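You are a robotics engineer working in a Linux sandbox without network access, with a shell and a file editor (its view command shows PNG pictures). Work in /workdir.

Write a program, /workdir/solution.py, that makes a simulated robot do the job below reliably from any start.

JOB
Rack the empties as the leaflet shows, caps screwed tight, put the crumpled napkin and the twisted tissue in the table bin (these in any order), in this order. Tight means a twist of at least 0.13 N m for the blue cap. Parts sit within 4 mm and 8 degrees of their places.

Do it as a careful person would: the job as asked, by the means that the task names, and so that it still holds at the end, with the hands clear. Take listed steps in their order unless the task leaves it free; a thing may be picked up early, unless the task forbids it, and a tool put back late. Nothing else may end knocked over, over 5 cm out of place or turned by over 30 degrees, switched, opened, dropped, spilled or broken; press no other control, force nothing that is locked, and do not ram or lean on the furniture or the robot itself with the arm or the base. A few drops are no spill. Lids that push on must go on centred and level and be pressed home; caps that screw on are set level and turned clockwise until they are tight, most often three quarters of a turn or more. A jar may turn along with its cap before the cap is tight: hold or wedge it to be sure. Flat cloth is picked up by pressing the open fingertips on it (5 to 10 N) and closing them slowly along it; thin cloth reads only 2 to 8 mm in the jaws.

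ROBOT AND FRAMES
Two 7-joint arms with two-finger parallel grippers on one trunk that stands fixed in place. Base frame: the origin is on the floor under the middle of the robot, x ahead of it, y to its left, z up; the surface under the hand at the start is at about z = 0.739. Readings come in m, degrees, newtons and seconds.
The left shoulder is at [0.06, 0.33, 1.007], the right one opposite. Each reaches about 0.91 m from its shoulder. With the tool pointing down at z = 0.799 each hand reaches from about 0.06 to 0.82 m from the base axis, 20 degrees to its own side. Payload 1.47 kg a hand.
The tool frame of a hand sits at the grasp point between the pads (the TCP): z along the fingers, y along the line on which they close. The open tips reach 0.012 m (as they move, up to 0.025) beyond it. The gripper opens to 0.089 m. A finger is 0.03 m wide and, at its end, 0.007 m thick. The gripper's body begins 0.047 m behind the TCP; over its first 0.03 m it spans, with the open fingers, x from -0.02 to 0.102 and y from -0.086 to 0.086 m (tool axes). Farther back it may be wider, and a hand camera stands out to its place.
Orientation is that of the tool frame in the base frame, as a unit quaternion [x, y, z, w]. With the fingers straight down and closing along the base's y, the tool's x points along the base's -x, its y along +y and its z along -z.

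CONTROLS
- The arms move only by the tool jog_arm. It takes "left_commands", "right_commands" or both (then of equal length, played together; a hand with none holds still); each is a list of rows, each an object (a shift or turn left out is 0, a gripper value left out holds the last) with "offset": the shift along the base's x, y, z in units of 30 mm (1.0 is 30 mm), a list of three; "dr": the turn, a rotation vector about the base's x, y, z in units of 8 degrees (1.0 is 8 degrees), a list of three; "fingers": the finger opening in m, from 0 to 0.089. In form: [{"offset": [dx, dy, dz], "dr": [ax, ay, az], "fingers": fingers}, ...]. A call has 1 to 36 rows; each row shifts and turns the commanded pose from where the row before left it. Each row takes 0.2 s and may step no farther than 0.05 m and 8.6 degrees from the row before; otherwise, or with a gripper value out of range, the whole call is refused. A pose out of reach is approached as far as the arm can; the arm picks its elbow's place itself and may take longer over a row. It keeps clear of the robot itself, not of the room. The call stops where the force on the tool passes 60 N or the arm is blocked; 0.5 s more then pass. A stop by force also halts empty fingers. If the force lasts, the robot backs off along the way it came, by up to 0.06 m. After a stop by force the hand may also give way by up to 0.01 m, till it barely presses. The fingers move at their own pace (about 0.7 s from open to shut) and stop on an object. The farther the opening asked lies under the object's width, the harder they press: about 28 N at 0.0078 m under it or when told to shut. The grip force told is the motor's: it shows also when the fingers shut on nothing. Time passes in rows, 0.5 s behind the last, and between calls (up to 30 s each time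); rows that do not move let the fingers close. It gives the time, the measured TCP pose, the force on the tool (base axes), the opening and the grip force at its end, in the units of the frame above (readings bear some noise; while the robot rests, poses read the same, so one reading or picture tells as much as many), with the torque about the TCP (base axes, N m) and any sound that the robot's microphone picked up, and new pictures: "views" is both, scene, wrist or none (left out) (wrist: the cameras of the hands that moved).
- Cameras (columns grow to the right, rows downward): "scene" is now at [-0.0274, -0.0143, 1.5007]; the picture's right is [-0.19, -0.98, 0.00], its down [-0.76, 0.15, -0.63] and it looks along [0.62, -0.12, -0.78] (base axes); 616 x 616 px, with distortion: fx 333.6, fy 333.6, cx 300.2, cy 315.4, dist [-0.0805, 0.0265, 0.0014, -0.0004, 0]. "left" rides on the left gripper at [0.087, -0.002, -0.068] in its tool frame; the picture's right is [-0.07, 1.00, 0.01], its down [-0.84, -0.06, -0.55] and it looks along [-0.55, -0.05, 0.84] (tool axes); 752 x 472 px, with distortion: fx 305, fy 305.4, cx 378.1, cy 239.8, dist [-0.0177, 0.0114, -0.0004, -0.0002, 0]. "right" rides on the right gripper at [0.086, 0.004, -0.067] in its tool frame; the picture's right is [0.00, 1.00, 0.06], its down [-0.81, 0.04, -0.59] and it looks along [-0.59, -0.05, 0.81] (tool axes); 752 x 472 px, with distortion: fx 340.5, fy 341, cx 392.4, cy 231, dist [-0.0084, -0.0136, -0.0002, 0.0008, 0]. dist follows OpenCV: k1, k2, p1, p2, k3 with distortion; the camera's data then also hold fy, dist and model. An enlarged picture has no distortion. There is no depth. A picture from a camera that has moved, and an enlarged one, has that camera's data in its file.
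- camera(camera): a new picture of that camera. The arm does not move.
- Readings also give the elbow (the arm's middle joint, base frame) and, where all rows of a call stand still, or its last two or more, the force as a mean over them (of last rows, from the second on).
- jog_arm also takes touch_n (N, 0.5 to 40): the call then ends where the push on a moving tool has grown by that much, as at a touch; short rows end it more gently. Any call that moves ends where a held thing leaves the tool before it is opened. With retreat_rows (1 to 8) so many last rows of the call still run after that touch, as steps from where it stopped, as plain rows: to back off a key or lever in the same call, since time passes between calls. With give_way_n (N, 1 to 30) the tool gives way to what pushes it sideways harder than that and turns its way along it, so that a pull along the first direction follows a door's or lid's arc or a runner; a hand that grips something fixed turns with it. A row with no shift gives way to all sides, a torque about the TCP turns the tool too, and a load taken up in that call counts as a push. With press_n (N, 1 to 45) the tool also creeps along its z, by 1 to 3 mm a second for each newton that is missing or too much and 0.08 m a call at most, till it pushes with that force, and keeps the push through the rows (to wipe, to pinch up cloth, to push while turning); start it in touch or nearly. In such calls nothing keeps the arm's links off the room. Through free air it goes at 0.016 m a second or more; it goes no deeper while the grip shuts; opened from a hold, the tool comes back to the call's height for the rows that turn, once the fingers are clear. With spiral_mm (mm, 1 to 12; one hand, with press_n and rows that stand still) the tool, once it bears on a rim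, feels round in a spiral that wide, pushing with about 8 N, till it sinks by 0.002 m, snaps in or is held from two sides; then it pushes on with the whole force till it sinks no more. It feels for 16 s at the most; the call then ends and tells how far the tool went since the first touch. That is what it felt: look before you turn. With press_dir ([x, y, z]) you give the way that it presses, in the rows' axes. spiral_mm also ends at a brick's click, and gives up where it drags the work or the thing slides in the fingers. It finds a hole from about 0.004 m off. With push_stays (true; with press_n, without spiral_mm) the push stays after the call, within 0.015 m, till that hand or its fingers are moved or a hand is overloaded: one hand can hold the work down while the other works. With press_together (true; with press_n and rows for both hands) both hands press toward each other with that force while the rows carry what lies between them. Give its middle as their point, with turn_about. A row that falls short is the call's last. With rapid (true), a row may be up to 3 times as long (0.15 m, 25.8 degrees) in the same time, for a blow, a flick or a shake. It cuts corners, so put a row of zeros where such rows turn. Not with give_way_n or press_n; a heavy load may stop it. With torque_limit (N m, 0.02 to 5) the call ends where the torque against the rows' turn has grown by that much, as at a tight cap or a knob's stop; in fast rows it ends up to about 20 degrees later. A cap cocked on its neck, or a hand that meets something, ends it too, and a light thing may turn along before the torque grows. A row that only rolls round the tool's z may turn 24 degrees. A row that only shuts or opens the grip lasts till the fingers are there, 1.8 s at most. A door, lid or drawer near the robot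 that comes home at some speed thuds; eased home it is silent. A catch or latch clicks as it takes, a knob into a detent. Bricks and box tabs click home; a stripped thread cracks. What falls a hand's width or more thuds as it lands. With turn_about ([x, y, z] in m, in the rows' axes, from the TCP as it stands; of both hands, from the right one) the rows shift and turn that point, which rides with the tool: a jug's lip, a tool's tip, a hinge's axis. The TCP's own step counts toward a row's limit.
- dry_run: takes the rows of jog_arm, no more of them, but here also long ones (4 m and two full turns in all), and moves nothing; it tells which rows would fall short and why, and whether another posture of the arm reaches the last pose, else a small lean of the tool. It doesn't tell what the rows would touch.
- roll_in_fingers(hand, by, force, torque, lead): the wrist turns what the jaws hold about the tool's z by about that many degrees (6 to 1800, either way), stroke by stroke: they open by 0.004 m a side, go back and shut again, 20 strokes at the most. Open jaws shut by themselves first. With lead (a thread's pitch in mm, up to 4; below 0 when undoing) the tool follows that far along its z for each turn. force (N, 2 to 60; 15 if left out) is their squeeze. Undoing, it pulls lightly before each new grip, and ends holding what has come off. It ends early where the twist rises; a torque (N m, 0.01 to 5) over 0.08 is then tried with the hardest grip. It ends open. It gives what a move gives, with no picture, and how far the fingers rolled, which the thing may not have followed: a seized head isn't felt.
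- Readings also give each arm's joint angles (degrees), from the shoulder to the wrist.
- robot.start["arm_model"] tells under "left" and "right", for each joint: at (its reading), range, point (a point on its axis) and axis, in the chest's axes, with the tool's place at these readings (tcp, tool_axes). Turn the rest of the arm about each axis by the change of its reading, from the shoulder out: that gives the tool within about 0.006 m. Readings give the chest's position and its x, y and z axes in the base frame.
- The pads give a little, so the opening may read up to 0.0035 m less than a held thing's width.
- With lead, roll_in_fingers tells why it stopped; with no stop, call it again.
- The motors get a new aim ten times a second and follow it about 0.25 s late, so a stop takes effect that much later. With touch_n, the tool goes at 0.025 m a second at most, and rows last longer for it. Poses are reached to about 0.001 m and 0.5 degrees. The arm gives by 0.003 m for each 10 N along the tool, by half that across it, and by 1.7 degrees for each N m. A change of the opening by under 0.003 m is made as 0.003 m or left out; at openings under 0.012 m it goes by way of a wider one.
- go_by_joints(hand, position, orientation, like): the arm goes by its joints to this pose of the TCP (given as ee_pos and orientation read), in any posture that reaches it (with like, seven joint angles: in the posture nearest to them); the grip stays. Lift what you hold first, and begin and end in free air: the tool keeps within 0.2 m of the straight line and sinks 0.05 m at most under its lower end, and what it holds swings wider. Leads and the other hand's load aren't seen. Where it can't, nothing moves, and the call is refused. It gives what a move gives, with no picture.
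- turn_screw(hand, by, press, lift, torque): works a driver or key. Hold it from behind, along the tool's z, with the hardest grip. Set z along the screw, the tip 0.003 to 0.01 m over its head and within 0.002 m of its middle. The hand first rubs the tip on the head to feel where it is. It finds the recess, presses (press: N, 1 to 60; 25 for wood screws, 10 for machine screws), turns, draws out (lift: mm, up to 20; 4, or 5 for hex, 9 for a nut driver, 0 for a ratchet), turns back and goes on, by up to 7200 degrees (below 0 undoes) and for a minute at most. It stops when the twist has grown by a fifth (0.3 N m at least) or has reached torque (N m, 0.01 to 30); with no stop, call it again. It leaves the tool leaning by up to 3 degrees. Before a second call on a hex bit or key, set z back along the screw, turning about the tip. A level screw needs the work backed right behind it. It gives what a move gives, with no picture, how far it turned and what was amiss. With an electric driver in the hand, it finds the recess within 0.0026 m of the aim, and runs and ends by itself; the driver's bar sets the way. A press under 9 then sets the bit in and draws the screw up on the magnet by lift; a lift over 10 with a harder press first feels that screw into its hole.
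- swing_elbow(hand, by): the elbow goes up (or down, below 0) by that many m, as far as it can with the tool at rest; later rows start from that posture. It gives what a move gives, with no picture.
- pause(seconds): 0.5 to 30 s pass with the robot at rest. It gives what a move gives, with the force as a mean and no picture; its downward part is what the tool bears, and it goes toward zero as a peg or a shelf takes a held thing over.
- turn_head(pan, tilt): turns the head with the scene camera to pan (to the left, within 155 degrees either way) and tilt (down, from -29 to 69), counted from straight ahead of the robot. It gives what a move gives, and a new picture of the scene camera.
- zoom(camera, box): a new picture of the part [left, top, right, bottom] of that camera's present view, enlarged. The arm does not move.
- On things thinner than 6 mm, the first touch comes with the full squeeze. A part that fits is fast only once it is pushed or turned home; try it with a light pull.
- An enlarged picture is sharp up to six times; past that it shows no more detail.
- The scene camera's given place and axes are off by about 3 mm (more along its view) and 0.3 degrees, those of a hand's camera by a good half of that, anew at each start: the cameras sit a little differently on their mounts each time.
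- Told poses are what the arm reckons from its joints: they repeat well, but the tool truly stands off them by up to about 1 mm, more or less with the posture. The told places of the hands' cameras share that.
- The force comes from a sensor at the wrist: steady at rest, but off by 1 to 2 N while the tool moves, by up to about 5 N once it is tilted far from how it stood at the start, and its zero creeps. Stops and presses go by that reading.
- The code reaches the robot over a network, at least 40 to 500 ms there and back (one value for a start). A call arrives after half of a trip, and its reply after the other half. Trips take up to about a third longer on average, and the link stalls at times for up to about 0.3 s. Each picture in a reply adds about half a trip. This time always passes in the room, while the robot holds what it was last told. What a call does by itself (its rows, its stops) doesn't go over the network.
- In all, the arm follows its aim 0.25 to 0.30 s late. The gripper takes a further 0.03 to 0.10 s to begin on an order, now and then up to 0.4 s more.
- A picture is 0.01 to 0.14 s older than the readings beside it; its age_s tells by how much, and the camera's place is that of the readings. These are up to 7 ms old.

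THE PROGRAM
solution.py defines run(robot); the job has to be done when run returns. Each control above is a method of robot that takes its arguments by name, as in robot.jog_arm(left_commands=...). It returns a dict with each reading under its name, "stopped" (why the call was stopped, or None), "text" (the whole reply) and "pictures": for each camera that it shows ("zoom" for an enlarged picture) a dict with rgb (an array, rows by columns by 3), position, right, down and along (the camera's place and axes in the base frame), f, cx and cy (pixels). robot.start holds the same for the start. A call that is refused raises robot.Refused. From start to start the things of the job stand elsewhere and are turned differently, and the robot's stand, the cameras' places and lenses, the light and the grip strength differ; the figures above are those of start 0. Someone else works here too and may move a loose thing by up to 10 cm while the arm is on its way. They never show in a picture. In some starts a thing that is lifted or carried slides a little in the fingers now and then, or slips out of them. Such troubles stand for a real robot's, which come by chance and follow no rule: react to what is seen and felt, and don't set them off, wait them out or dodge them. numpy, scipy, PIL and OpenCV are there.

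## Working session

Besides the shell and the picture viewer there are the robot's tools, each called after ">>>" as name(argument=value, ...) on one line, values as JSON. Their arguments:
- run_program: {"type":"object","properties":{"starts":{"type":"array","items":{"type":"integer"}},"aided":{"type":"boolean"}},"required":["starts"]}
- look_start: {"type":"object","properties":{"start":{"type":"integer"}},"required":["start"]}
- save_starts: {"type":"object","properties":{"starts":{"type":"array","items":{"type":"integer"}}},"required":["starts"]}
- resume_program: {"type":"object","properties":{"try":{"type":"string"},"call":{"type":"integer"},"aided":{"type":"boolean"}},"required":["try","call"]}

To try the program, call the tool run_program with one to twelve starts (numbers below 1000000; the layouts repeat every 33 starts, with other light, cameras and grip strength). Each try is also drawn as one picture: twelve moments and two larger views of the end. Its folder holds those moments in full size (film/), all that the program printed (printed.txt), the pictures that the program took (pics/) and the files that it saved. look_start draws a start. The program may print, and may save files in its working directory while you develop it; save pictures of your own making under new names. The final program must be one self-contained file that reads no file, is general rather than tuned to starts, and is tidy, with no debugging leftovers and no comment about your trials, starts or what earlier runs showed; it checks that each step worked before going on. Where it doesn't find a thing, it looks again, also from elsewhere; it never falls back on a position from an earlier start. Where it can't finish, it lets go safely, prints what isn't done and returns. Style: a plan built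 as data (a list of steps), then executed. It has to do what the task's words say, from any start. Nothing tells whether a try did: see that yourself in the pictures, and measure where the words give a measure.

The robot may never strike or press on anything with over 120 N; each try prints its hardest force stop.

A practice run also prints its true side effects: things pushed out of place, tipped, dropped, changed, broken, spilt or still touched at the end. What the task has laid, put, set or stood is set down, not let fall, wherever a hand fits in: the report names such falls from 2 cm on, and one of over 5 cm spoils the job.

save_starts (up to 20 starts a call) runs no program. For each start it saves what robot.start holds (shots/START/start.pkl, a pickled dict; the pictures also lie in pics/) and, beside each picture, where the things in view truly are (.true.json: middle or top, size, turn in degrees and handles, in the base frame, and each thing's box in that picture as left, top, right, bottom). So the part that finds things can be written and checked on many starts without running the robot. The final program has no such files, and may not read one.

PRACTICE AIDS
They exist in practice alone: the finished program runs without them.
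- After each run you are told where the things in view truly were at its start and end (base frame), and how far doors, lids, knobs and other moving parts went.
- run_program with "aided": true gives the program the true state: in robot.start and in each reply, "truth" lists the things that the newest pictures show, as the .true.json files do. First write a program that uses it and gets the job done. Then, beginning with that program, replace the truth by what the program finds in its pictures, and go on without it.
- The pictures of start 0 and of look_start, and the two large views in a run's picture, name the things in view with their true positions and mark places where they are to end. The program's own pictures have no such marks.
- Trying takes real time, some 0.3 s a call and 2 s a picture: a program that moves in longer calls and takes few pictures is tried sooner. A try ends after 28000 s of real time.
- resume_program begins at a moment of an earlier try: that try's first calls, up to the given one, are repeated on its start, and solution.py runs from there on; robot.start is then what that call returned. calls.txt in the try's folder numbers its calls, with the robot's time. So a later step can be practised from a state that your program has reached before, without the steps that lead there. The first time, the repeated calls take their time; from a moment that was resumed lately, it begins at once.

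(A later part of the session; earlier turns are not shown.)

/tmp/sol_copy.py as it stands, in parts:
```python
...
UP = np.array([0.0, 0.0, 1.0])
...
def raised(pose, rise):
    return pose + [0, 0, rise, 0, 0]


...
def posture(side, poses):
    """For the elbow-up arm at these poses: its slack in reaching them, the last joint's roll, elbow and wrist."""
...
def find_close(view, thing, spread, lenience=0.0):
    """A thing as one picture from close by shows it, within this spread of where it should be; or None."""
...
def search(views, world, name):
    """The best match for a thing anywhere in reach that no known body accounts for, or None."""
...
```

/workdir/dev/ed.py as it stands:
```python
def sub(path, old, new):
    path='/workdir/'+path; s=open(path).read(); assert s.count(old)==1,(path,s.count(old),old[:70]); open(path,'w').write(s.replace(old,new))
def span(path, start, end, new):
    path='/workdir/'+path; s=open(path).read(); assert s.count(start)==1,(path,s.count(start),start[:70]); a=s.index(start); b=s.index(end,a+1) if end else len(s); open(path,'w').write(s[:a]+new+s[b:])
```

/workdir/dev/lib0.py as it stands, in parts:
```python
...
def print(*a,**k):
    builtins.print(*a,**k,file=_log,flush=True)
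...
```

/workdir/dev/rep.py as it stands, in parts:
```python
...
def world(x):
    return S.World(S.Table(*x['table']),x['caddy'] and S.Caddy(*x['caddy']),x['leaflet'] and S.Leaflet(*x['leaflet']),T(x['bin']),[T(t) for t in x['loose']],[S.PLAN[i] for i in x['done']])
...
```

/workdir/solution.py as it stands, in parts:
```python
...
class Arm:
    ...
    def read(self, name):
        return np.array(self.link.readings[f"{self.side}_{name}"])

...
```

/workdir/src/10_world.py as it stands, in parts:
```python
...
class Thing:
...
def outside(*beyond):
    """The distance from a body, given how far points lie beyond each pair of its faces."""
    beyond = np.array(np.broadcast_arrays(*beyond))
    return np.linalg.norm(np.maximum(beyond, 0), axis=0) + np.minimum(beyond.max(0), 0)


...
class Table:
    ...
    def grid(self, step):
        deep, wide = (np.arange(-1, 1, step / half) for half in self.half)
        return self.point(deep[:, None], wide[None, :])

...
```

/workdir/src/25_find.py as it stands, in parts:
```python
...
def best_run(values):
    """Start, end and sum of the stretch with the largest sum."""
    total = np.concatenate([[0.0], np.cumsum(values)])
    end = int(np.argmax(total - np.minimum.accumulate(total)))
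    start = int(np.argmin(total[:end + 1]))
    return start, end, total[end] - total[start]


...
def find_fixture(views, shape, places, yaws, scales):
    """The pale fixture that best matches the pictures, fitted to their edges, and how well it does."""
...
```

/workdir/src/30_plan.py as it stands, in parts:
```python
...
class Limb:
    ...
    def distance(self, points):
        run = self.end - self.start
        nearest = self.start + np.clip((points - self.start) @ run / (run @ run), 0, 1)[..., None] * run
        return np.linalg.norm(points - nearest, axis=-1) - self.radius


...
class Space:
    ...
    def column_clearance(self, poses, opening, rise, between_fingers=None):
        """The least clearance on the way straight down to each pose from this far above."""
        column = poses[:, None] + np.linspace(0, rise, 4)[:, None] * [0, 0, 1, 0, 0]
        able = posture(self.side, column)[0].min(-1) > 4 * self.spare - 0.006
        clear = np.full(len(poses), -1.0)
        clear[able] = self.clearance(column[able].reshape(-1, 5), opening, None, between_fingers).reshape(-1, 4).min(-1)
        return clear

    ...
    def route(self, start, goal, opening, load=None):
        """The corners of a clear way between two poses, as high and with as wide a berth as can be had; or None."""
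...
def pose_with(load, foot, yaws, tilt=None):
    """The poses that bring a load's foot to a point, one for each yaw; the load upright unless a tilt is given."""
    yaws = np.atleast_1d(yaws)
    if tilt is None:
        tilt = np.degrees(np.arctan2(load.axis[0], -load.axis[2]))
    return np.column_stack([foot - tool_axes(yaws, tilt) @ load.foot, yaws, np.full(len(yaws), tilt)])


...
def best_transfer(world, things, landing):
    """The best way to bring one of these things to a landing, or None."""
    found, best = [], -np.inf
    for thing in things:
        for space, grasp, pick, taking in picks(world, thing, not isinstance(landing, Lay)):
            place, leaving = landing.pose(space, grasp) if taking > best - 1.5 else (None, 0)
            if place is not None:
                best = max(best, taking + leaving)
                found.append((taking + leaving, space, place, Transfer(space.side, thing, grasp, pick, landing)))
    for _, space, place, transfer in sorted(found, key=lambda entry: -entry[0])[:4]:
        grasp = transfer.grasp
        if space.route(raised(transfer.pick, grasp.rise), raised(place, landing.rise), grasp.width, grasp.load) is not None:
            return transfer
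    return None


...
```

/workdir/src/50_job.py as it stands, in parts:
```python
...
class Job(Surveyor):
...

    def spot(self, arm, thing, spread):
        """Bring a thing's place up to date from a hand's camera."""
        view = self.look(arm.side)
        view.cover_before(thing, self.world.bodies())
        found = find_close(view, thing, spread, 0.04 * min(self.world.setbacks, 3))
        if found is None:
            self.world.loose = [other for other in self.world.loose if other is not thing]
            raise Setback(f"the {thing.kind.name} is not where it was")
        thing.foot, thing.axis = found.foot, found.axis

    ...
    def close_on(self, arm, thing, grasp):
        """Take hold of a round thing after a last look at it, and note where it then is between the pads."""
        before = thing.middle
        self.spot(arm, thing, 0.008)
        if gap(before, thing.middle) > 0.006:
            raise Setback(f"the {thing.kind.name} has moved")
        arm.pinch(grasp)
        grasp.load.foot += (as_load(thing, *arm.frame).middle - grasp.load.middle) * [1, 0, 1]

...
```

>>> run_program(starts=[77,78,79,80,81,82], aided=true)

```text
start 77: the program ran to its end; ended at 836 s after 515 calls; force stops 0; side effects: none; picture: runs/070_start77/film.png
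truly, at the start (base frame, m): drained bottle middle [0.448, 0.297, 0.822], turned 16.0 degrees; drained bottle middle [0.55, -0.315, 0.765], turned 178.0 degrees; drained can middle [0.826, -0.329, 0.804], turned -78.0 degrees; used tumbler middle [0.629, -0.474, 0.782], turned 76.0 degrees; used tumbler middle [0.658, -0.358, 0.782], turned 71.0 degrees; paper cup middle [0.537, 0.183, 0.775], turned -164.0 degrees; blue cap middle [0.491, -0.101, 0.748], turned 14.0 degrees; blue cap middle [0.553, -0.165, 0.748], turned 88.0 degrees; crumpled napkin middle [0.502, 0.394, 0.754]; twisted tissue middle [0.536, 0.274, 0.752]; clearing caddy middle [0.681, -0.031, 0.759], turned -112.0 degrees; table bin middle [0.769, 0.402, 0.807], turned -46.0 degrees
truly, at the end (base frame, m): drained bottle middle [0.754, 0.033, 0.828], turned -83.0 degrees; drained bottle middle [0.721, -0.046, 0.828], turned -112.0 degrees; drained can middle [0.69, -0.127, 0.81], turned -58.0 degrees; used tumbler middle [0.648, -0.017, 0.788], turned 25.0 degrees; used tumbler middle [0.679, 0.063, 0.788], turned 91.0 degrees; paper cup middle [0.617, -0.098, 0.78], turned 146.0 degrees; blue cap middle [0.754, 0.033, 0.906], turned -176.0 degrees; blue cap middle [0.721, -0.046, 0.906], turned -119.0 degrees; crumpled napkin middle [0.77, 0.426, 0.761]; twisted tissue middle [0.78, 0.394, 0.759]

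start 78: the program ran to its end; ended at 994 s after 576 calls; force stops 0; side effects: none; picture: runs/070_start78/film.png
truly, at the start (base frame, m): drained bottle middle [0.728, -0.281, 0.837], turned 76.0 degrees; drained bottle middle [0.544, -0.404, 0.771], turned 177.0 degrees; drained can middle [0.624, -0.378, 0.816], turned 68.0 degrees; used tumbler middle [0.739, -0.389, 0.791], turned -125.0 degrees; used tumbler middle [0.645, 0.351, 0.791], turned 180.0 degrees; paper cup middle [0.559, 0.144, 0.783], turned -95.0 degrees; blue cap middle [0.464, -0.153, 0.752], turned -134.0 degrees; blue cap middle [0.453, 0.159, 0.752], turned 34.0 degrees; crumpled napkin middle [0.544, 0.351, 0.757]; twisted tissue middle [0.559, 0.227, 0.755]; clearing caddy middle [0.664, -0.087, 0.766], turned -75.0 degrees
truly, at the end (base frame, m): drained bottle middle [0.687, 0.02, 0.843], turned 68.0 degrees; drained bottle middle [0.711, -0.073, 0.843], turned -138.0 degrees; drained can middle [0.737, -0.169, 0.823], turned 106.0 degrees; used tumbler middle [0.601, -0.003, 0.798], turned -65.0 degrees; used tumbler middle [0.624, -0.097, 0.798], turned 150.0 degrees; paper cup middle [0.649, -0.191, 0.789], turned 176.0 degrees; blue cap middle [0.687, 0.02, 0.931], turned -20.0 degrees; blue cap middle [0.711, -0.073, 0.931], turned 100.0 degrees; crumpled napkin middle [0.708, 0.204, 0.765]; table bin top [0.709, 0.195, 0.75], turned -113.0 degrees; twisted tissue middle [0.708, 0.155, 0.763]

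start 79: the program ran to its end; ended at 801 s after 454 calls; force stops 0; side effects: none; picture: runs/070_start79/film.png
truly, at the start (base frame, m): drained bottle middle [0.583, -0.762, 0.835], turned -20.0 degrees; drained bottle middle [0.354, -0.562, 0.772], turned 127.0 degrees; drained can middle [0.441, -0.296, 0.815], turned 42.0 degrees; used tumbler middle [0.571, -0.197, 0.791], turned 131.0 degrees; used tumbler middle [0.875, -0.089, 0.791], turned 101.0 degrees; paper cup middle [0.442, -0.714, 0.783], turned -34.0 degrees; blue cap middle [0.469, -0.229, 0.753], turned 132.0 degrees; blue cap middle [0.455, -0.6, 0.753], turned -61.0 degrees; crumpled napkin middle [0.721, -0.003, 0.759]; twisted tissue middle [0.665, -0.114, 0.757]; clearing caddy middle [0.589, -0.409, 0.766], turned -128.0 degrees; table bin middle [0.739, -0.208, 0.811], turned 79.0 degrees
truly, at the end (base frame, m): drained bottle middle [0.685, -0.362, 0.841], turned -30.0 degrees; drained bottle middle [0.627, -0.439, 0.841], turned 96.0 degrees; drained can middle [0.568, -0.511, 0.821], turned 32.0 degrees; used tumbler middle [0.615, -0.31, 0.797], turned 122.0 degrees; used tumbler middle [0.558, -0.384, 0.797], turned -8.0 degrees; paper cup middle [0.5, -0.459, 0.789], turned 16.0 degrees; blue cap middle [0.627, -0.439, 0.926], turned -3.0 degrees; blue cap middle [0.685, -0.362, 0.926], turned -86.0 degrees; crumpled napkin middle [0.741, -0.213, 0.766]; twisted tissue middle [0.745, -0.173, 0.762]

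start 80: the program ran to its end; ended at 811 s after 441 calls; force stops 0; side effects: none; picture: runs/070_start80/film.png
truly, at the start (base frame, m): drained bottle middle [0.499, -0.312, 0.814], turned -10.0 degrees; drained bottle middle [0.431, -0.463, 0.755], turned 139.0 degrees; drained can middle [0.65, -0.479, 0.796], turned 92.0 degrees; used tumbler middle [0.674, 0.101, 0.773], turned 115.0 degrees; used tumbler middle [0.568, -0.639, 0.773], turned 19.0 degrees; paper cup middle [0.591, -0.061, 0.766], turned 144.0 degrees; blue cap middle [0.451, -0.163, 0.737], turned -100.0 degrees; blue cap middle [0.413, -0.295, 0.737], turned -171.0 degrees; crumpled napkin middle [0.6, 0.145, 0.744]; twisted tissue middle [0.594, 0.02, 0.742]; table bin middle [0.808, -0.012, 0.794], turned -22.0 degrees; clearing caddy middle [0.686, -0.253, 0.75], turned -68.0 degrees
truly, at the end (base frame, m): drained bottle middle [0.695, -0.152, 0.82], turned -77.0 degrees; drained bottle middle [0.729, -0.235, 0.82], turned -85.0 degrees; drained can middle [0.76, -0.317, 0.802], turned 82.0 degrees; used tumbler middle [0.653, -0.266, 0.779], turned 146.0 degrees; used tumbler middle [0.619, -0.185, 0.779], turned 109.0 degrees; paper cup middle [0.686, -0.348, 0.771], turned 95.0 degrees; blue cap middle [0.695, -0.152, 0.9], turned 161.0 degrees; blue cap middle [0.729, -0.235, 0.9], turned -114.0 degrees; crumpled napkin middle [0.828, -0.002, 0.753]; twisted tissue middle [0.813, 0.025, 0.747]

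start 81: the program ran to its end; ended at 848 s after 488 calls; force stops 0; side effects: none; picture: runs/070_start81/film.png
truly, at the start (base frame, m): drained bottle middle [0.64, -0.595, 0.823], turned 50.0 degrees; drained bottle middle [0.479, -0.403, 0.758], turned -171.0 degrees; drained can middle [0.609, -0.323, 0.803], turned -115.0 degrees; used tumbler middle [0.607, 0.303, 0.778], turned -2.0 degrees; used tumbler middle [0.646, -0.463, 0.778], turned 119.0 degrees; paper cup middle [0.439, 0.027, 0.77], turned -2.0 degrees; blue cap middle [0.418, -0.175, 0.739], turned -104.0 degrees; blue cap middle [0.463, -0.126, 0.739], turned 48.0 degrees; crumpled napkin middle [0.501, 0.286, 0.745]; table bin top [0.646, 0.162, 0.738], turned -114.0 degrees; twisted tissue middle [0.52, 0.163, 0.743]; clearing caddy middle [0.628, -0.099, 0.753], turned -71.0 degrees; table bin middle [0.646, 0.162, 0.8], turned -114.0 degrees
truly, at the end (base frame, m): drained bottle middle [0.643, 0.005, 0.829], turned 80.0 degrees; drained bottle middle [0.677, -0.083, 0.829], turned 56.0 degrees; drained can middle [0.705, -0.174, 0.809], turned -125.0 degrees; used tumbler middle [0.591, -0.114, 0.785], turned -92.0 degrees; used tumbler middle [0.558, -0.023, 0.785], turned -171.0 degrees; paper cup middle [0.623, -0.203, 0.776], turned -72.0 degrees; blue cap middle [0.643, 0.005, 0.917], turned -44.0 degrees; blue cap middle [0.677, -0.083, 0.917], turned 16.0 degrees; crumpled napkin middle [0.624, 0.147, 0.755]; table bin top [0.646, 0.162, 0.738], turned -114.0 degrees; twisted tissue middle [0.667, 0.174, 0.748]

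start 82: the program ran to its end; ended at 968 s after 488 calls; force stops 0; side effects: none; picture: runs/070_start82/film.png
truly, at the start (base frame, m): drained bottle middle [0.689, -0.291, 0.825], turned 62.0 degrees; drained bottle middle [0.476, -0.345, 0.764], turned 174.0 degrees; drained can middle [0.455, -0.178, 0.806], turned 176.0 degrees; used tumbler middle [0.59, -0.21, 0.783], turned 9.0 degrees; used tumbler middle [0.635, -0.371, 0.783], turned -3.0 degrees; paper cup middle [0.615, 0.402, 0.775], turned 30.0 degrees; blue cap middle [0.432, 0.034, 0.746], turned 5.0 degrees; blue cap middle [0.427, 0.196, 0.746], turned -42.0 degrees; crumpled napkin middle [0.44, 0.373, 0.752]; table bin top [0.654, 0.22, 0.744], turned -66.0 degrees; twisted tissue middle [0.476, 0.254, 0.75]; table bin middle [0.654, 0.22, 0.803], turned -66.0 degrees; clearing caddy middle [0.637, -0.014, 0.759], turned -100.0 degrees
truly, at the end (base frame, m): drained bottle middle [0.698, 0.068, 0.831], turned 50.0 degrees; drained bottle middle [0.682, -0.021, 0.831], turned 31.0 degrees; drained can middle [0.667, -0.111, 0.812], turned -174.0 degrees; used tumbler middle [0.616, 0.082, 0.789], turned 28.0 degrees; used tumbler middle [0.6, -0.008, 0.789], turned 27.0 degrees; paper cup middle [0.585, -0.097, 0.781], turned -39.0 degrees; blue cap middle [0.698, 0.068, 0.913], turned -122.0 degrees; blue cap middle [0.682, -0.021, 0.913], turned 156.0 degrees; crumpled napkin middle [0.66, 0.245, 0.759]; table bin top [0.654, 0.22, 0.744], turned -66.0 degrees; twisted tissue middle [0.649, 0.21, 0.758]
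```

```bash
cd /workdir; ls runs/070_start77 runs/037_start66; dev/sum 070 | cut -c1-700; cat /tmp/m1
```

```text
runs/037_start66:
calls.txt
film
film.png
pics
printed.txt
solution.py

runs/070_start77:
calls.txt
film
film.png
log.txt
moves.txt
pics
printed.txt
recs.pkl
solution.py
070_start77 d15.6 |botl24 g2.3 d9.5 |botr-55 g0.8 g1.5 d7.1 |botr16 g1.5 g2.2 d9.9 |capl24 m-0.12 d15.8 t14! t9! |capr16 m-0.06 d15.8 t68! t11! |canr24 g0.6 g1.7 d7.7 |glar16 d9.5 |glar0 d9.9 |cupl8 g1.8 d8.8 |papl0 g10.7 |papl0 real 870 cpu 70 clock 834.2 MB 403
070_start78 d11.9 |botr16 g1.3 d10.2 |canr0 g1.4 d10.3 |botr-65 g1.4 d10.7 |botr16 g0.8 g2.0 d10.7 |capl16 m-0.06 d17.6 t15! t12! |capr16 q[284]cap.17 
   [284] >> screw on cap (back middle): the cap is not where it was
    |capr16 m-0.15 d17.8 t81! t6! |canr8 g1.1 d9.7 |glar8 d10.8 |glal8 d11.4 |cupr8 g1.0 g0.8 g0.5 g1.9 L[495]e4f0 d10.0 |papl0 g14.5 |papl0 g10.9 real 1036 cpu 96 clock 991.5 MB 542
070_start79 d11.8 |botr8 g0.7 g1.3 d9.6 |botr-65 g0.9 g1.8 d10.6 |botr0 g1.3 g2.2 d9.9 |capr0 m-0.02 d15.4 t134! t11! |capr-10 m-0.01 d14.3 t107! t18! |canr0 g2.0 d9.7 |glar8 d10.9 |glar40 d11.6 |cupr16 g4.5 d10.9 |papr24 g11.2 |papr-20 g8.4 real 873 cpu 66 clock 799.0 MB 404
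070_start80 |botr0 g0.8 g1.3 d9.2 |botr-55 g0.9 g2.3 d11.0 |botr8 g1.3 g1.7 d9.7 |capr0 m-0.09 d15.1 t30! t19! |capr0 m-0.08 d14.4 t19! t14! |canr8 g0.7 g2.0 d9.6 |glar0 d10.7 |glar16 d10.6 |cupr0 g5.6 d10.6 |papr0 g10.4 |papr16 g10.2 real 874 cpu 68 clock 808.3 MB 405
070_start81 d10.4 |botr8 g1.5 d9.8 |botr-65 
   [113] >> rack bottle (back middle): the bottle is not where it was
    |botr-65 g0.5 g1.7 d11.3 |botr-10 g1.0 g0.5 g1.1 d10.9 q[214]bottle.50 |capl0 m-0.11 d17.1 t85! t7! |capr0 m-0.16 d15.6 t97! t6! |canr0 g0.8 d11.7 |glar8 d11.5 |glal0 d11.2 |cupr8 g7.3 d11.2 |papl8 g14.4 |papl-10 g8.3 real 905 cpu 83 clock 845.5 MB 397
070_start82 d12.5 |botr24 g1.7 d9.3 |botr-65 
   [104] >> rack bottle (back middle): the bottle is not where it was
    |botr-65 g1.1 g2.2 d9.6 |botr-10 g1.7 d10.1 q[182]bottle.51 |capl8 m-0.05 d16.2 t73! t15! |capr16 m-0.13 d16.5 t136! t16! |canr0 g1.4 g1.2 d9.0 |glar8 d9.1 |glar16 d9.4 |cupl8 g1.8 d9.2 |papl0 g10.7 |papl0 g12.9 real 976 cpu 91 clock 962.6 MB 404
2 throw away paper NONE before
0 249
```

```bash
cd /workdir; for s in 78 81 82; do grep -B3 'not where it was' runs/070_start$s/log.txt | cut -c1-130; done; cd dev; sed -i "s|if tr is None: print(L,st,'NONE before'); break|if tr is None: pickle.dump(w,open(f'/workdir/out/none{sys.argv[1]}_{it}.pkl','wb')); print(L,it,st,'NONE before',[(th.middle.round(3),round(S.angle_of(th.axis)),[(type(b).__name__[:3] if not isinstance(b,S.Thing) else b.kind.name,round(b.distance(th.skin()).min(),3)) for b in w.bodies() if b is not th and b.distance(th.skin()).min()<.09]) for th in w.loose if th.kind.name==st.thing],flush=True); break|" t_moved.py; export OMP_NUM_THREADS=1 OPENBLAS_NUM_THREADS=1; (python t_moved.py 1 25 > /tmp/m1 2>&1 & python t_moved.py 2 25 > /tmp/m2 2>&1; wait; cat /tmp/m1 /tmp/m2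)
```

```text
[273]   transfer right cap tilt 16.0 pick(0.451 0.157 0.775 50 16) -> Neck(0.711 -0.073 0.923)
[284]   !!NEW blue cap (0.476 0.095 0.752) 0 68
[284]   near cap q=0.17 err[-43.3 75.0 0.3] tilt 0/0.0 moved [-20.4 10.2]
[284] >> screw on cap (back middle): the cap is not where it was
[104]   transfer right bottle tilt -65.0 pick(0.478 -0.385 0.765 -87 27) -> Stand(0.444 -0.301 0.731)
[110]   near bottle q=0.45 err[-0.4 -0.1 0.8] tilt 92/92.0 moved [0.1 0.3]
[113]   near bottle q=0.33 err[-0.8 1.6 0.8] tilt 92/92.0 moved [-0.3 1.7]
[113] >> rack bottle (back middle): the bottle is not where it was
[95]   transfer right bottle tilt -65.0 pick(0.481 -0.328 0.770 -103 27) -> Stand(0.473 -0.325 0.737)
[101]   near bottle q=0.53 err[-1.4 -1.5 -0.9] tilt 92/92.0 moved [-2.4 -1.4]
[104]   near bottle q=0.34 err[-0.9 -2.2 -0.9] tilt 92/92.0 moved [0.5 -0.6]
[104] >> rack bottle (back middle): the bottle is not where it was
Still running in the background as job /tmp/bash_jobs.1000/7e973fbe593d (pid 11242).
```

```bash
cd /workdir; python3 - <<'E'
import glob,re,collections,numpy as np
D=collections.defaultdict(list)
for f in sum((glob.glob(f'runs/{r}_*/log.txt') for r in ('036','063','067','069','070')),[]):
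    k=0
    for l in open(f):
        w=l.split()
        if len(w)<2: continue
        if w[1]=='transfer': k=0
        elif w[1] in('grip','>>','load'): k=9
        elif w[1]=='near' and k<2:
            m=re.search(r'err\[(.*?)\]',l)
            if m and max(abs(float(x)) for x in m[1].split())<6: D[w[2],'ly' if re.search(r'/(8|9)\d\.',l) else 'up',k].append(float(w[3][2:]))
            k+=1
for k in sorted(D): print(k,len(D[k]),np.sort(D[k])[:6],np.median(D[k]))
E
```

```text
('bottle', 'ly', 0) 42 [0.41 0.42 0.42 0.43 0.43 0.44] 0.475
('bottle', 'ly', 1) 40 [0.31 0.31 0.31 0.32 0.32 0.33] 0.415
('bottle', 'up', 0) 58 [0.59 0.6  0.66 0.67 0.68 0.68] 0.745
('bottle', 'up', 1) 58 [0.58 0.61 0.64 0.64 0.65 0.65] 0.69
('can', 'ly', 0) 1 [0.78] 0.78
('can', 'ly', 1) 1 [0.62] 0.62
('can', 'up', 0) 35 [0.5  0.51 0.65 0.65 0.66 0.68] 0.79
('can', 'up', 1) 35 [0.41 0.49 0.56 0.59 0.61 0.63] 0.8
('cap', 'up', 0) 58 [0.76 0.77 0.77 0.77 0.77 0.77] 0.81
('cap', 'up', 1) 57 [0.57 0.62 0.65 0.71 0.73 0.73] 0.79
('cup', 'ly', 0) 1 [0.69] 0.69
('cup', 'ly', 1) 1 [0.61] 0.61
('cup', 'up', 0) 37 [0.71 0.77 0.79 0.79 0.79 0.8 ] 0.85
('cup', 'up', 1) 36 [0.6  0.63 0.64 0.65 0.68 0.69] 0.79
('glass', 'ly', 0) 9 [0.38 0.66 0.67 0.68 0.7  0.7 ] 0.7
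('glass', 'ly', 1) 8 [0.51 0.66 0.69 0.73 0.75 0.77] 0.74
('glass', 'up', 0) 63 [0.48 0.48 0.63 0.67 0.68 0.68] 0.75
('glass', 'up', 1) 63 [0.41 0.43 0.57 0.62 0.63 0.63] 0.71
```

```bash
cat /tmp/m1 /tmp/m2; cd /workdir/dev; python - <<'E'
from ed import *
sub('src/50_job.py',"def spot(self, arm, thing, spread):","def spot(self, arm, thing, spread, lenience=0.0):")
sub('src/50_job.py',"find_close(view, thing, spread, 0.04 * min(self.world.setbacks, 3))","find_close(view, thing, spread, max(lenience, 0.04 * min(self.world.setbacks, 3)))")
sub('src/50_job.py',"self.spot(arm, thing, 0.008)","self.spot(arm, thing, 0.008, lenience=0.12)")
E
```

```text
2 22 throw away paper NONE before [(array([0.474, 0.212, 0.759]), -104, [('bin', np.float64(0.025))])]
0 249
t/bad2_1.pkl 6 throw away paper FAIL  paper False [0.583 0.393 0.748] r0.53 [('bin', np.float64(0.021))]
t/bad2_2.pkl 9 rack cup (front right) FAIL  cup False [ 0.909 -0.109  0.77 ] r0.88 []
2 250
```

```bash
cd /workdir; dev/build final; awk 'length>120 {print FILENAME": "FNR": "$0}' src/*.py; python3 - <<'E'
import ast,re,collections
s=open('solution.py').read(); t=ast.parse(s)
c=collections.Counter(re.findall(r'[A-Za-z_]\w*',s))
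for n in ast.walk(t):
    if isinstance(n,(ast.FunctionDef,ast.ClassDef)) and c[n.name]<2: print('unused def',n.name)
    if isinstance(n,ast.Name) and isinstance(n.ctx,ast.Store) and c[n.id]<2: print('unused name',n.id)
    if isinstance(n,ast.FunctionDef):
        loads={x.id for x in ast.walk(n) if isinstance(x,ast.Name) and isinstance(x.ctx,ast.Load)}
        for x in ast.walk(n):
            if isinstance(x,ast.Name) and isinstance(x.ctx,ast.Store) and x.id not in loads and x.id!='_': print('unused local',n.name,x.id)
        for a in n.args.args:
            if a.arg not in loads and a.arg not in('self','_'): print('unused arg',n.name,a.arg)
E
dev/build
```

```text
2196 solution.py
src/10_world.py: 278:         return outside(np.abs(right) - self.HALF, np.max([before, up - self.TOP, back - self.DEPTH], axis=0)) * self.scale
src/25_find.py: 215:     slides = np.array(list(product(range(-8, 9, 2), [0], range(-36, 40, 3), [0], range(-15, 16, 3)))) / [1e3, 1, 1e3, 1, 1]
src/27_stock.py: 20:         caddy, _ = find_fixture(wholes, Caddy, table.grid(0.01).reshape(-1, 3), table.yaw + np.arange(-75, 76, 7.5), [1])
src/27_stock.py: 49:     thing, beside = Thing(kind, places[0], UP, np.full(2, 1.0 if name == "bin" else world.caddy.scale)), world.caddy.distance(places)
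src/30_plan.py: 231:     poses = np.vstack([pose_with(load, thing.foot, yaw, tilt - slant), pose_with(load, thing.foot, yaw + 180, tilt + slant)])
src/30_plan.py: 236:     """Each way to take a thing, so as to stand it up or only to move it: the space, the grasp, the pose, their merit."""
src/30_plan.py: 239:         tilts = (-75, -65, -55, -45, -33, -15, 10, 28, 45, 57, 65, 75) if to_stand else (-125, -105, -90, -75, -60, 75, 90, 105, 120)
src/30_plan.py: 287:         free = (space.column_clearance(poses, grasp.opening, self.rise) > 0.008) & (posture(space.side, poses)[0] > 0.01)
src/30_plan.py: 341:         if space.route(raised(transfer.pick, grasp.rise), raised(place, landing.rise), grasp.width, grasp.load) is not None:
src/30_plan.py: 385:     """The pose that has a cap's middle this high above its spot, held at the fingers' very ends and this far off centre."""
src/50_job.py: 532:                 for pose in pose_with(grasp.load, centre, np.linspace(arm.pose[3], first, int((first - last) / 45) + 2)[1:]):
unused def __str__
unused arg outline eye
2203 solution.py
```

```bash
cd /workdir/dev; python - <<'E'
from ed import *
sub('src/10_world.py','''        return outside(np.abs(right) - self.HALF, np.max([before, up - self.TOP, back - self.DEPTH], axis=0)) * self.scale
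''','''        section = np.max([before, up - self.TOP, back - self.DEPTH], axis=0)
        return outside(np.abs(right) - self.HALF, section) * self.scale
''')
sub('src/25_find.py','''    slides = np.array(list(product(range(-8, 9, 2), [0], range(-36, 40, 3), [0], range(-15, 16, 3)))) / [1e3, 1, 1e3, 1, 1]
''','''    slides = np.array([(out / 1000, 0, down / 1000, 0, swing)
                       for out, down, swing in product(range(-8, 9, 2), range(-36, 40, 3), range(-15, 16, 3))])
''')
sub('src/27_stock.py','''        caddy, _ = find_fixture(wholes, Caddy, table.grid(0.01).reshape(-1, 3), table.yaw + np.arange(-75, 76, 7.5), [1])
''','''        caddy, _ = find_fixture(wholes, Caddy, table.grid(0.01).reshape(-1, 3),
                                table.yaw + np.arange(-75, 76, 7.5), [1.0])
''')
sub('src/27_stock.py','''    thing, beside = Thing(kind, places[0], UP, np.full(2, 1.0 if name == "bin" else world.caddy.scale)), world.caddy.distance(places)
''','''    thing = Thing(kind, places[0], UP, np.full(2, 1.0 if name == "bin" else world.caddy.scale))
    beside = world.caddy.distance(places)
''')
sub('src/30_plan.py','''    poses = np.vstack([pose_with(load, thing.foot, yaw, tilt - slant), pose_with(load, thing.foot, yaw + 180, tilt + slant)])
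''','''    poses = np.vstack([pose_with(load, thing.foot, yaw, tilt - slant),
                       pose_with(load, thing.foot, yaw + 180, tilt + slant)])
''')
sub('src/30_plan.py','''    """Each way to take a thing, so as to stand it up or only to move it: the space, the grasp, the pose, their merit."""
    tilts = (0, 8, 16, 24, 32, 40, 48, 56, -10, -20, -30)
    if thing.toppled:
        tilts = (-75, -65, -55, -45, -33, -15, 10, 28, 45, 57, 65, 75) if to_stand else (-125, -105, -90, -75, -60, 75, 90, 105, 120)
''','''    """Each way to take a thing, so as to stand it up or only to move it: space, grasp, pose and their merit."""
    if not thing.toppled:
        tilts = (0, 8, 16, 24, 32, 40, 48, 56, -10, -20, -30)
    elif to_stand:
        tilts = (-75, -65, -55, -45, -33, -15, 10, 28, 45, 57, 65, 75)
    else:
        tilts = (-125, -105, -90, -75, -60, 75, 90, 105, 120)
''')
sub('src/30_plan.py','''        free = (space.column_clearance(poses, grasp.opening, self.rise) > 0.008) & (posture(space.side, poses)[0] > 0.01)
        first, last, _ = best_run(np.where(free, 1.0, -100.0))
''','''        clear, slack = space.column_clearance(poses, grasp.opening, self.rise), posture(space.side, poses)[0]
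        first, last, _ = best_run(np.where((clear > 0.008) & (slack > 0.01), 1.0, -100.0))
''')
sub('src/30_plan.py','''        grasp = transfer.grasp
        if space.route(raised(transfer.pick, grasp.rise), raised(place, landing.rise), grasp.width, grasp.load) is not None:
''','''        grasp, goal = transfer.grasp, raised(place, landing.rise)
        if space.route(raised(transfer.pick, grasp.rise), goal, grasp.width, grasp.load) is not None:
''')
sub('src/30_plan.py','''"""The pose that has a cap's middle this high above its spot, held at the fingers' very ends and this far off centre."""''','''"""The pose that has a cap's middle this high above its spot, held at the fingertips and this far off centre."""''')
sub('src/50_job.py','''                for pose in pose_with(grasp.load, centre, np.linspace(arm.pose[3], first, int((first - last) / 45) + 2)[1:]):
''','''                yaws = np.linspace(arm.pose[3], first, int((first - last) / 45) + 2)
                for pose in pose_with(grasp.load, centre, yaws[1:]):
''')
E
cd ..; dev/build; sed -i 's/not -3<float(w\[3\])<7/not 6<float(w[3])<14/; s/float(w\[3\])<11)/float(w[3])<20)/' dev/sum
```

```text
2212 solution.py
```

>>> run_program(starts=[83,84,85,104,105,106], aided=true)

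```text
start 83: the program ran to its end; ended at 858 s after 543 calls; force stops 0; side effects: none; picture: runs/071_start83/film.png
truly, at the start (base frame, m): drained bottle middle [0.66, -0.339, 0.827], turned 5.0 degrees; drained bottle middle [0.569, -0.379, 0.77], turned 178.0 degrees; drained can middle [0.723, 0.383, 0.809], turned -132.0 degrees; used tumbler middle [0.547, 0.014, 0.788], turned 138.0 degrees; used tumbler middle [0.804, -0.42, 0.788], turned 10.0 degrees; paper cup middle [0.56, -0.136, 0.78], turned -160.0 degrees; blue cap middle [0.528, -0.047, 0.753], turned 35.0 degrees; blue cap middle [0.626, 0.107, 0.753], turned 64.0 degrees; crumpled napkin middle [0.565, 0.303, 0.76]; twisted tissue middle [0.589, 0.181, 0.758]; table bin middle [0.767, 0.182, 0.815], turned 1.0 degrees; clearing caddy middle [0.707, -0.117, 0.765], turned -71.0 degrees
truly, at the end (base frame, m): drained bottle middle [0.721, -0.022, 0.833], turned -8.0 degrees; drained bottle middle [0.747, -0.103, 0.833], turned 153.0 degrees; drained can middle [0.775, -0.183, 0.815], turned -132.0 degrees; used tumbler middle [0.647, -0.048, 0.793], turned 157.0 degrees; used tumbler middle [0.673, -0.129, 0.793], turned 81.0 degrees; paper cup middle [0.701, -0.21, 0.786], turned 150.0 degrees; blue cap middle [0.747, -0.103, 0.91], turned 79.0 degrees; blue cap middle [0.721, -0.022, 0.91], turned 125.0 degrees; crumpled napkin middle [0.778, 0.192, 0.766]; twisted tissue middle [0.754, 0.144, 0.764]

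start 84: the program ran to its end; ended at 934 s after 574 calls; force stops 0; side effects: none; picture: runs/071_start84/film.png
truly, at the start (base frame, m): drained bottle middle [0.626, -0.526, 0.816], turned 10.0 degrees; drained bottle middle [0.546, -0.474, 0.76], turned 173.0 degrees; drained can middle [0.9, 0.19, 0.799], turned 158.0 degrees; used tumbler middle [0.535, -0.196, 0.777], turned 50.0 degrees; used tumbler middle [0.511, 0.004, 0.777], turned 120.0 degrees; paper cup middle [0.685, -0.418, 0.77], turned -82.0 degrees; blue cap middle [0.468, -0.248, 0.743], turned 156.0 degrees; blue cap middle [0.568, -0.109, 0.743], turned -105.0 degrees; crumpled napkin middle [0.644, 0.272, 0.75]; twisted tissue middle [0.637, 0.147, 0.748]; clearing caddy middle [0.708, -0.154, 0.755], turned -106.0 degrees
truly, at the end (base frame, m): drained bottle middle [0.772, -0.084, 0.822], turned 0.0 degrees; drained bottle middle [0.749, -0.165, 0.822], turned 166.0 degrees; drained can middle [0.726, -0.247, 0.804], turned 158.0 degrees; used tumbler middle [0.674, -0.143, 0.783], turned -30.0 degrees; used tumbler middle [0.699, -0.063, 0.783], turned 108.0 degrees; paper cup middle [0.651, -0.225, 0.776], turned -133.0 degrees; blue cap middle [0.772, -0.084, 0.898], turned -94.0 degrees; blue cap middle [0.749, -0.165, 0.898], turned 34.0 degrees; crumpled napkin middle [0.75, 0.057, 0.755]; twisted tissue middle [0.781, 0.086, 0.756]

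start 85: the program ran to its end; ended at 744 s after 451 calls; force stops 0; side effects: none; picture: runs/071_start85/film.png
truly, at the start (base frame, m): drained bottle middle [0.79, 0.042, 0.819], turned 53.0 degrees; drained bottle middle [0.574, -0.327, 0.761], turned 139.0 degrees; drained can middle [0.45, -0.084, 0.801], turned -43.0 degrees; used tumbler middle [0.428, 0.258, 0.779], turned -126.0 degrees; used tumbler middle [0.793, -0.239, 0.779], turned 69.0 degrees; paper cup middle [0.469, 0.476, 0.771], turned -154.0 degrees; blue cap middle [0.605, -0.23, 0.744], turned -93.0 degrees; blue cap middle [0.47, 0.132, 0.744], turned 48.0 degrees; crumpled napkin middle [0.472, 0.392, 0.75]; twisted tissue middle [0.506, 0.272, 0.748]; table bin middle [0.649, 0.296, 0.805], turned 115.0 degrees; clearing caddy middle [0.611, -0.013, 0.756], turned -101.0 degrees
truly, at the end (base frame, m): drained bottle middle [0.671, 0.064, 0.825], turned 26.0 degrees; drained bottle middle [0.654, -0.019, 0.825], turned -158.0 degrees; drained can middle [0.637, -0.105, 0.807], turned -43.0 degrees; used tumbler middle [0.591, 0.078, 0.785], turned -86.0 degrees; used tumbler middle [0.576, -0.006, 0.785], turned 100.0 degrees; paper cup middle [0.56, -0.091, 0.777], turned 126.0 degrees; blue cap middle [0.654, -0.019, 0.903], turned -41.0 degrees; blue cap middle [0.671, 0.064, 0.903], turned 87.0 degrees; crumpled napkin middle [0.638, 0.29, 0.759]; table bin top [0.649, 0.296, 0.743], turned 115.0 degrees; twisted tissue middle [0.659, 0.3, 0.765]

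start 104: the program ran to its end; ended at 1243 s after 791 calls; force stops 0; side effects: none; picture: runs/071_start104/film.png
truly, at the start (base frame, m): drained bottle middle [0.751, -0.479, 0.826], turned 50.0 degrees; drained bottle middle [0.439, -0.302, 0.762], turned 163.0 degrees; drained can middle [0.58, -0.347, 0.806], turned -99.0 degrees; used tumbler middle [0.727, 0.261, 0.782], turned 64.0 degrees; used tumbler middle [0.605, -0.426, 0.782], turned 1.0 degrees; paper cup middle [0.61, 0.082, 0.774], turned 154.0 degrees; blue cap middle [0.569, 0.032, 0.744], turned 122.0 degrees; blue cap middle [0.513, -0.017, 0.744], turned 87.0 degrees; crumpled napkin middle [0.629, 0.271, 0.749]; twisted tissue middle [0.621, 0.147, 0.747]; clearing caddy middle [0.703, -0.159, 0.757], turned -56.0 degrees
truly, at the end (base frame, m): drained bottle middle [0.691, -0.055, 0.832], turned 22.0 degrees; drained bottle middle [0.486, -0.293, 0.762], turned 11.0 degrees; drained can middle [0.58, -0.347, 0.806], turned -99.0 degrees; used tumbler middle [0.727, 0.261, 0.782], turned 64.0 degrees; used tumbler middle [0.605, -0.426, 0.782], turned 1.0 degrees; paper cup middle [0.61, 0.082, 0.774], turned 154.0 degrees; blue cap middle [0.691, -0.055, 0.918], turned -61.0 degrees; blue cap middle [0.47, -0.204, 0.76], turned 9.0 degrees; crumpled napkin middle [0.629, 0.271, 0.749]; twisted tissue middle [0.621, 0.147, 0.747]
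Not done: screw on cap (back middle); rack can (ba

start 105: the program ran to its end; ended at 844 s after 521 calls; force stops 0; side effects: clr bottle broken; picture: runs/071_start105/film.png
truly, at the start (base frame, m): drained bottle middle [0.827, -0.21, 0.817], turned -83.0 degrees; drained bottle middle [0.589, -0.251, 0.76], turned 176.0 degrees; drained can middle [0.747, -0.129, 0.799], turned 95.0 degrees; used tumbler middle [0.662, 0.471, 0.777], turned 73.0 degrees; used tumbler middle [0.528, -0.055, 0.777], turned -115.0 degrees; paper cup middle [0.705, -0.228, 0.77], turned -87.0 degrees; blue cap middle [0.504, 0.056, 0.743], turned -142.0 degrees; blue cap middle [0.463, 0.207, 0.743], turned 17.0 degrees; crumpled napkin middle [0.465, 0.46, 0.749]; twisted tissue middle [0.511, 0.344, 0.747]; table bin middle [0.679, 0.351, 0.796], turned 175.0 degrees
truly, at the end (base frame, m): drained bottle middle [0.748, 0.183, 0.823], turned -72.0 degrees; drained bottle middle [0.719, 0.1, 0.823], turned -169.0 degrees; drained can middle [0.69, 0.018, 0.805], turned 105.0 degrees; used tumbler middle [0.645, 0.125, 0.783], turned -62.0 degrees; used tumbler middle [0.675, 0.206, 0.783], turned -56.0 degrees; paper cup middle [0.617, 0.045, 0.776], turned -69.0 degrees; blue cap middle [0.748, 0.183, 0.901], turned 163.0 degrees; blue cap middle [0.719, 0.1, 0.901], turned -79.0 degrees; crumpled napkin middle [0.66, 0.358, 0.755]; table bin top [0.679, 0.351, 0.741], turned 175.0 degrees; twisted tissue middle [0.684, 0.377, 0.751]

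start 106: the program ran to its end; ended at 862 s after 449 calls; force stops 0; side effects: none; picture: runs/071_start106/film.png
truly, at the start (base frame, m): drained bottle middle [0.532, -0.427, 0.828], turned 57.0 degrees; drained bottle middle [0.414, -0.373, 0.771], turned 164.0 degrees; drained can middle [0.422, -0.185, 0.81], turned -49.0 degrees; used tumbler middle [0.484, 0.215, 0.788], turned 67.0 degrees; used tumbler middle [0.557, -0.548, 0.788], turned -165.0 degrees; paper cup middle [0.385, 0.025, 0.781], turned 34.0 degrees; blue cap middle [0.502, 0.069, 0.754], turned 64.0 degrees; blue cap middle [0.348, -0.313, 0.754], turned -101.0 degrees; crumpled napkin middle [0.526, 0.278, 0.76]; twisted tissue middle [0.526, 0.154, 0.758]; clearing caddy middle [0.606, -0.19, 0.766], turned -57.0 degrees; table bin middle [0.694, 0.09, 0.815], turned 28.0 degrees
truly, at the end (base frame, m): drained bottle middle [0.597, -0.095, 0.833], turned 57.0 degrees; drained bottle middle [0.643, -0.168, 0.833], turned 4.0 degrees; drained can middle [0.687, -0.238, 0.816], turned -79.0 degrees; used tumbler middle [0.53, -0.139, 0.794], turned -23.0 degrees; used tumbler middle [0.576, -0.208, 0.794], turned -156.0 degrees; paper cup middle [0.621, -0.28, 0.787], turned -26.0 degrees; blue cap middle [0.597, -0.095, 0.911], turned 28.0 degrees; blue cap middle [0.643, -0.168, 0.911], turned 32.0 degrees; crumpled napkin middle [0.669, 0.08, 0.775]; twisted tissue middle [0.692, 0.07, 0.764]
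```

```bash
cd /workdir; dev/sum 071 | cut -c1-420
```

```text
071_start83 |botr16 g0.6 g1.8 |botr-55 g0.8 g1.3 |botr16 g1.0 g1.4 |capr24 m-0.03 t80! t8! |capr16 m-0.07 t73! t13! |canl24 g1.0 |canr16 g1.3 |glar8 |glar24 |cupr0 g1.0 |papl0 g14.8 |papl0 g11.0 real 831 cpu 67 clock 856.2 MB 405
071_start84 |botr24 g1.3 g0.6 g0.5 g2.0 d18.8 |botr-55 g0.6 g0.5 g1.3 L[162]e6f6 d5.3 |botr8 g0.5 g1.9 |capr24 m-0.12 q[222]neck.54 t32! t10! |capr16 m-0.08 t106! t11! |canl40 g2.0 |canr0 g0.6 g1.8 |glar8 d-1.6 |glar8 |cupr0 g5.6 |papl0 g13.2 |papl8 g9.4 real 907 cpu 64 clock 931.7 MB 397
071_start85 d14.5 |botl24 g1.0 g0.6 g1.6 |botr-55 g0.7 g1.1 |botr0 g0.7 g1.7 |capl0 m-0.07 t41! t10! |capr0 m-0.07 t35! t12! |canr0 g0.8 d-1.5 |glal0 |glar16 |cupl0 g1.7 d-1.6 |papl8 g14.0 |papl0 g10.5 real 745 cpu 68 clock 742.8 MB 402
071_start104 
   [18] >> get bearings: not all things are to be seen
    
   [40] >> get bearings: not all things are to be seen
    |botr8 g2.3 |botl-65 g1.0 g1.9 L[213]e3f1 |botr16 g0.5 g1.5 |capr16 m-0.13 t30! t11! |capr16 q[334]cap.20 
   [334] >> screw on cap (back middle): the cap is not where it was
    |capr16 m-0.11 q[397]neck.38 
   [400] >> screw on cap (back middle): the right arm fell short of its aim
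    L[412]e4f2 L[416]e5f4 L[418]e5f0 L[420]e3f1 L[443]e4f1 L[490]e10f9 |capr16 q[540]cap.42 q[545]cap.36 
   [545] >> screw on cap (back middle): the cap has moved
    |capr16 q[581]cap.51 d39.6 
   [583] >> screw on cap (back middle): the hand met something above the cap
    |capr16 q[650]cap.55 d37.7 
   [652] >> screw on cap (back middle): the hand met something above the cap
    |capr24 q[687]cap.47 q[690]cap.40 L[693]e17f0 L[694]e15f5 m-0.40 
   [694] >> screw on cap (back middle): as it sits in the hand, it can't be brought to its place
    L[702]e14f0 L[708]e12f0 |capr16 q[768]cap.44 q[771]cap.32 
   [771] >> screw on cap (back middle): the cap is not where it was
    
   [791] >> Not done: screw on cap (back middle); rack can (back right); rack glass (front left); rack glass (fro
    real 1085 cpu 119 clock 1242.6 MB 541
071_start105 d15.0 |botr48 g0.5 g0.6 <heard: crack> g1.4 |botr75 g0.7 g0.9 L[143]e5f1 |botl16 g0.9 g2.4 d15.2 |capl16 m-0.05 t129! t18! |capl8 m-0.08 t81! t11! |canr8 g1.3 |glal8 |glal0 |cupr16 g4.3 |papl0 g7.8 |papl0 
   [456] >> throw away paper: the paper is not where it was
    |papl-10 g6.4 real 804 cpu 66 clock 842.4 MB 405
071_start106 |botr0 g1.4 |botl-55 g0.9 g1.4 |botr0 g1.6 |capr0 m-0.10 t81! t7! |capr16 m-0.11 t90! t7! |canr0 g1.4 |glal-10 |glar0 |cupr0 g1.4 L[373]e3f1 |papl0 g9.5 |papl0 g14.6 real 829 cpu 72 clock 857.8 MB 402
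```

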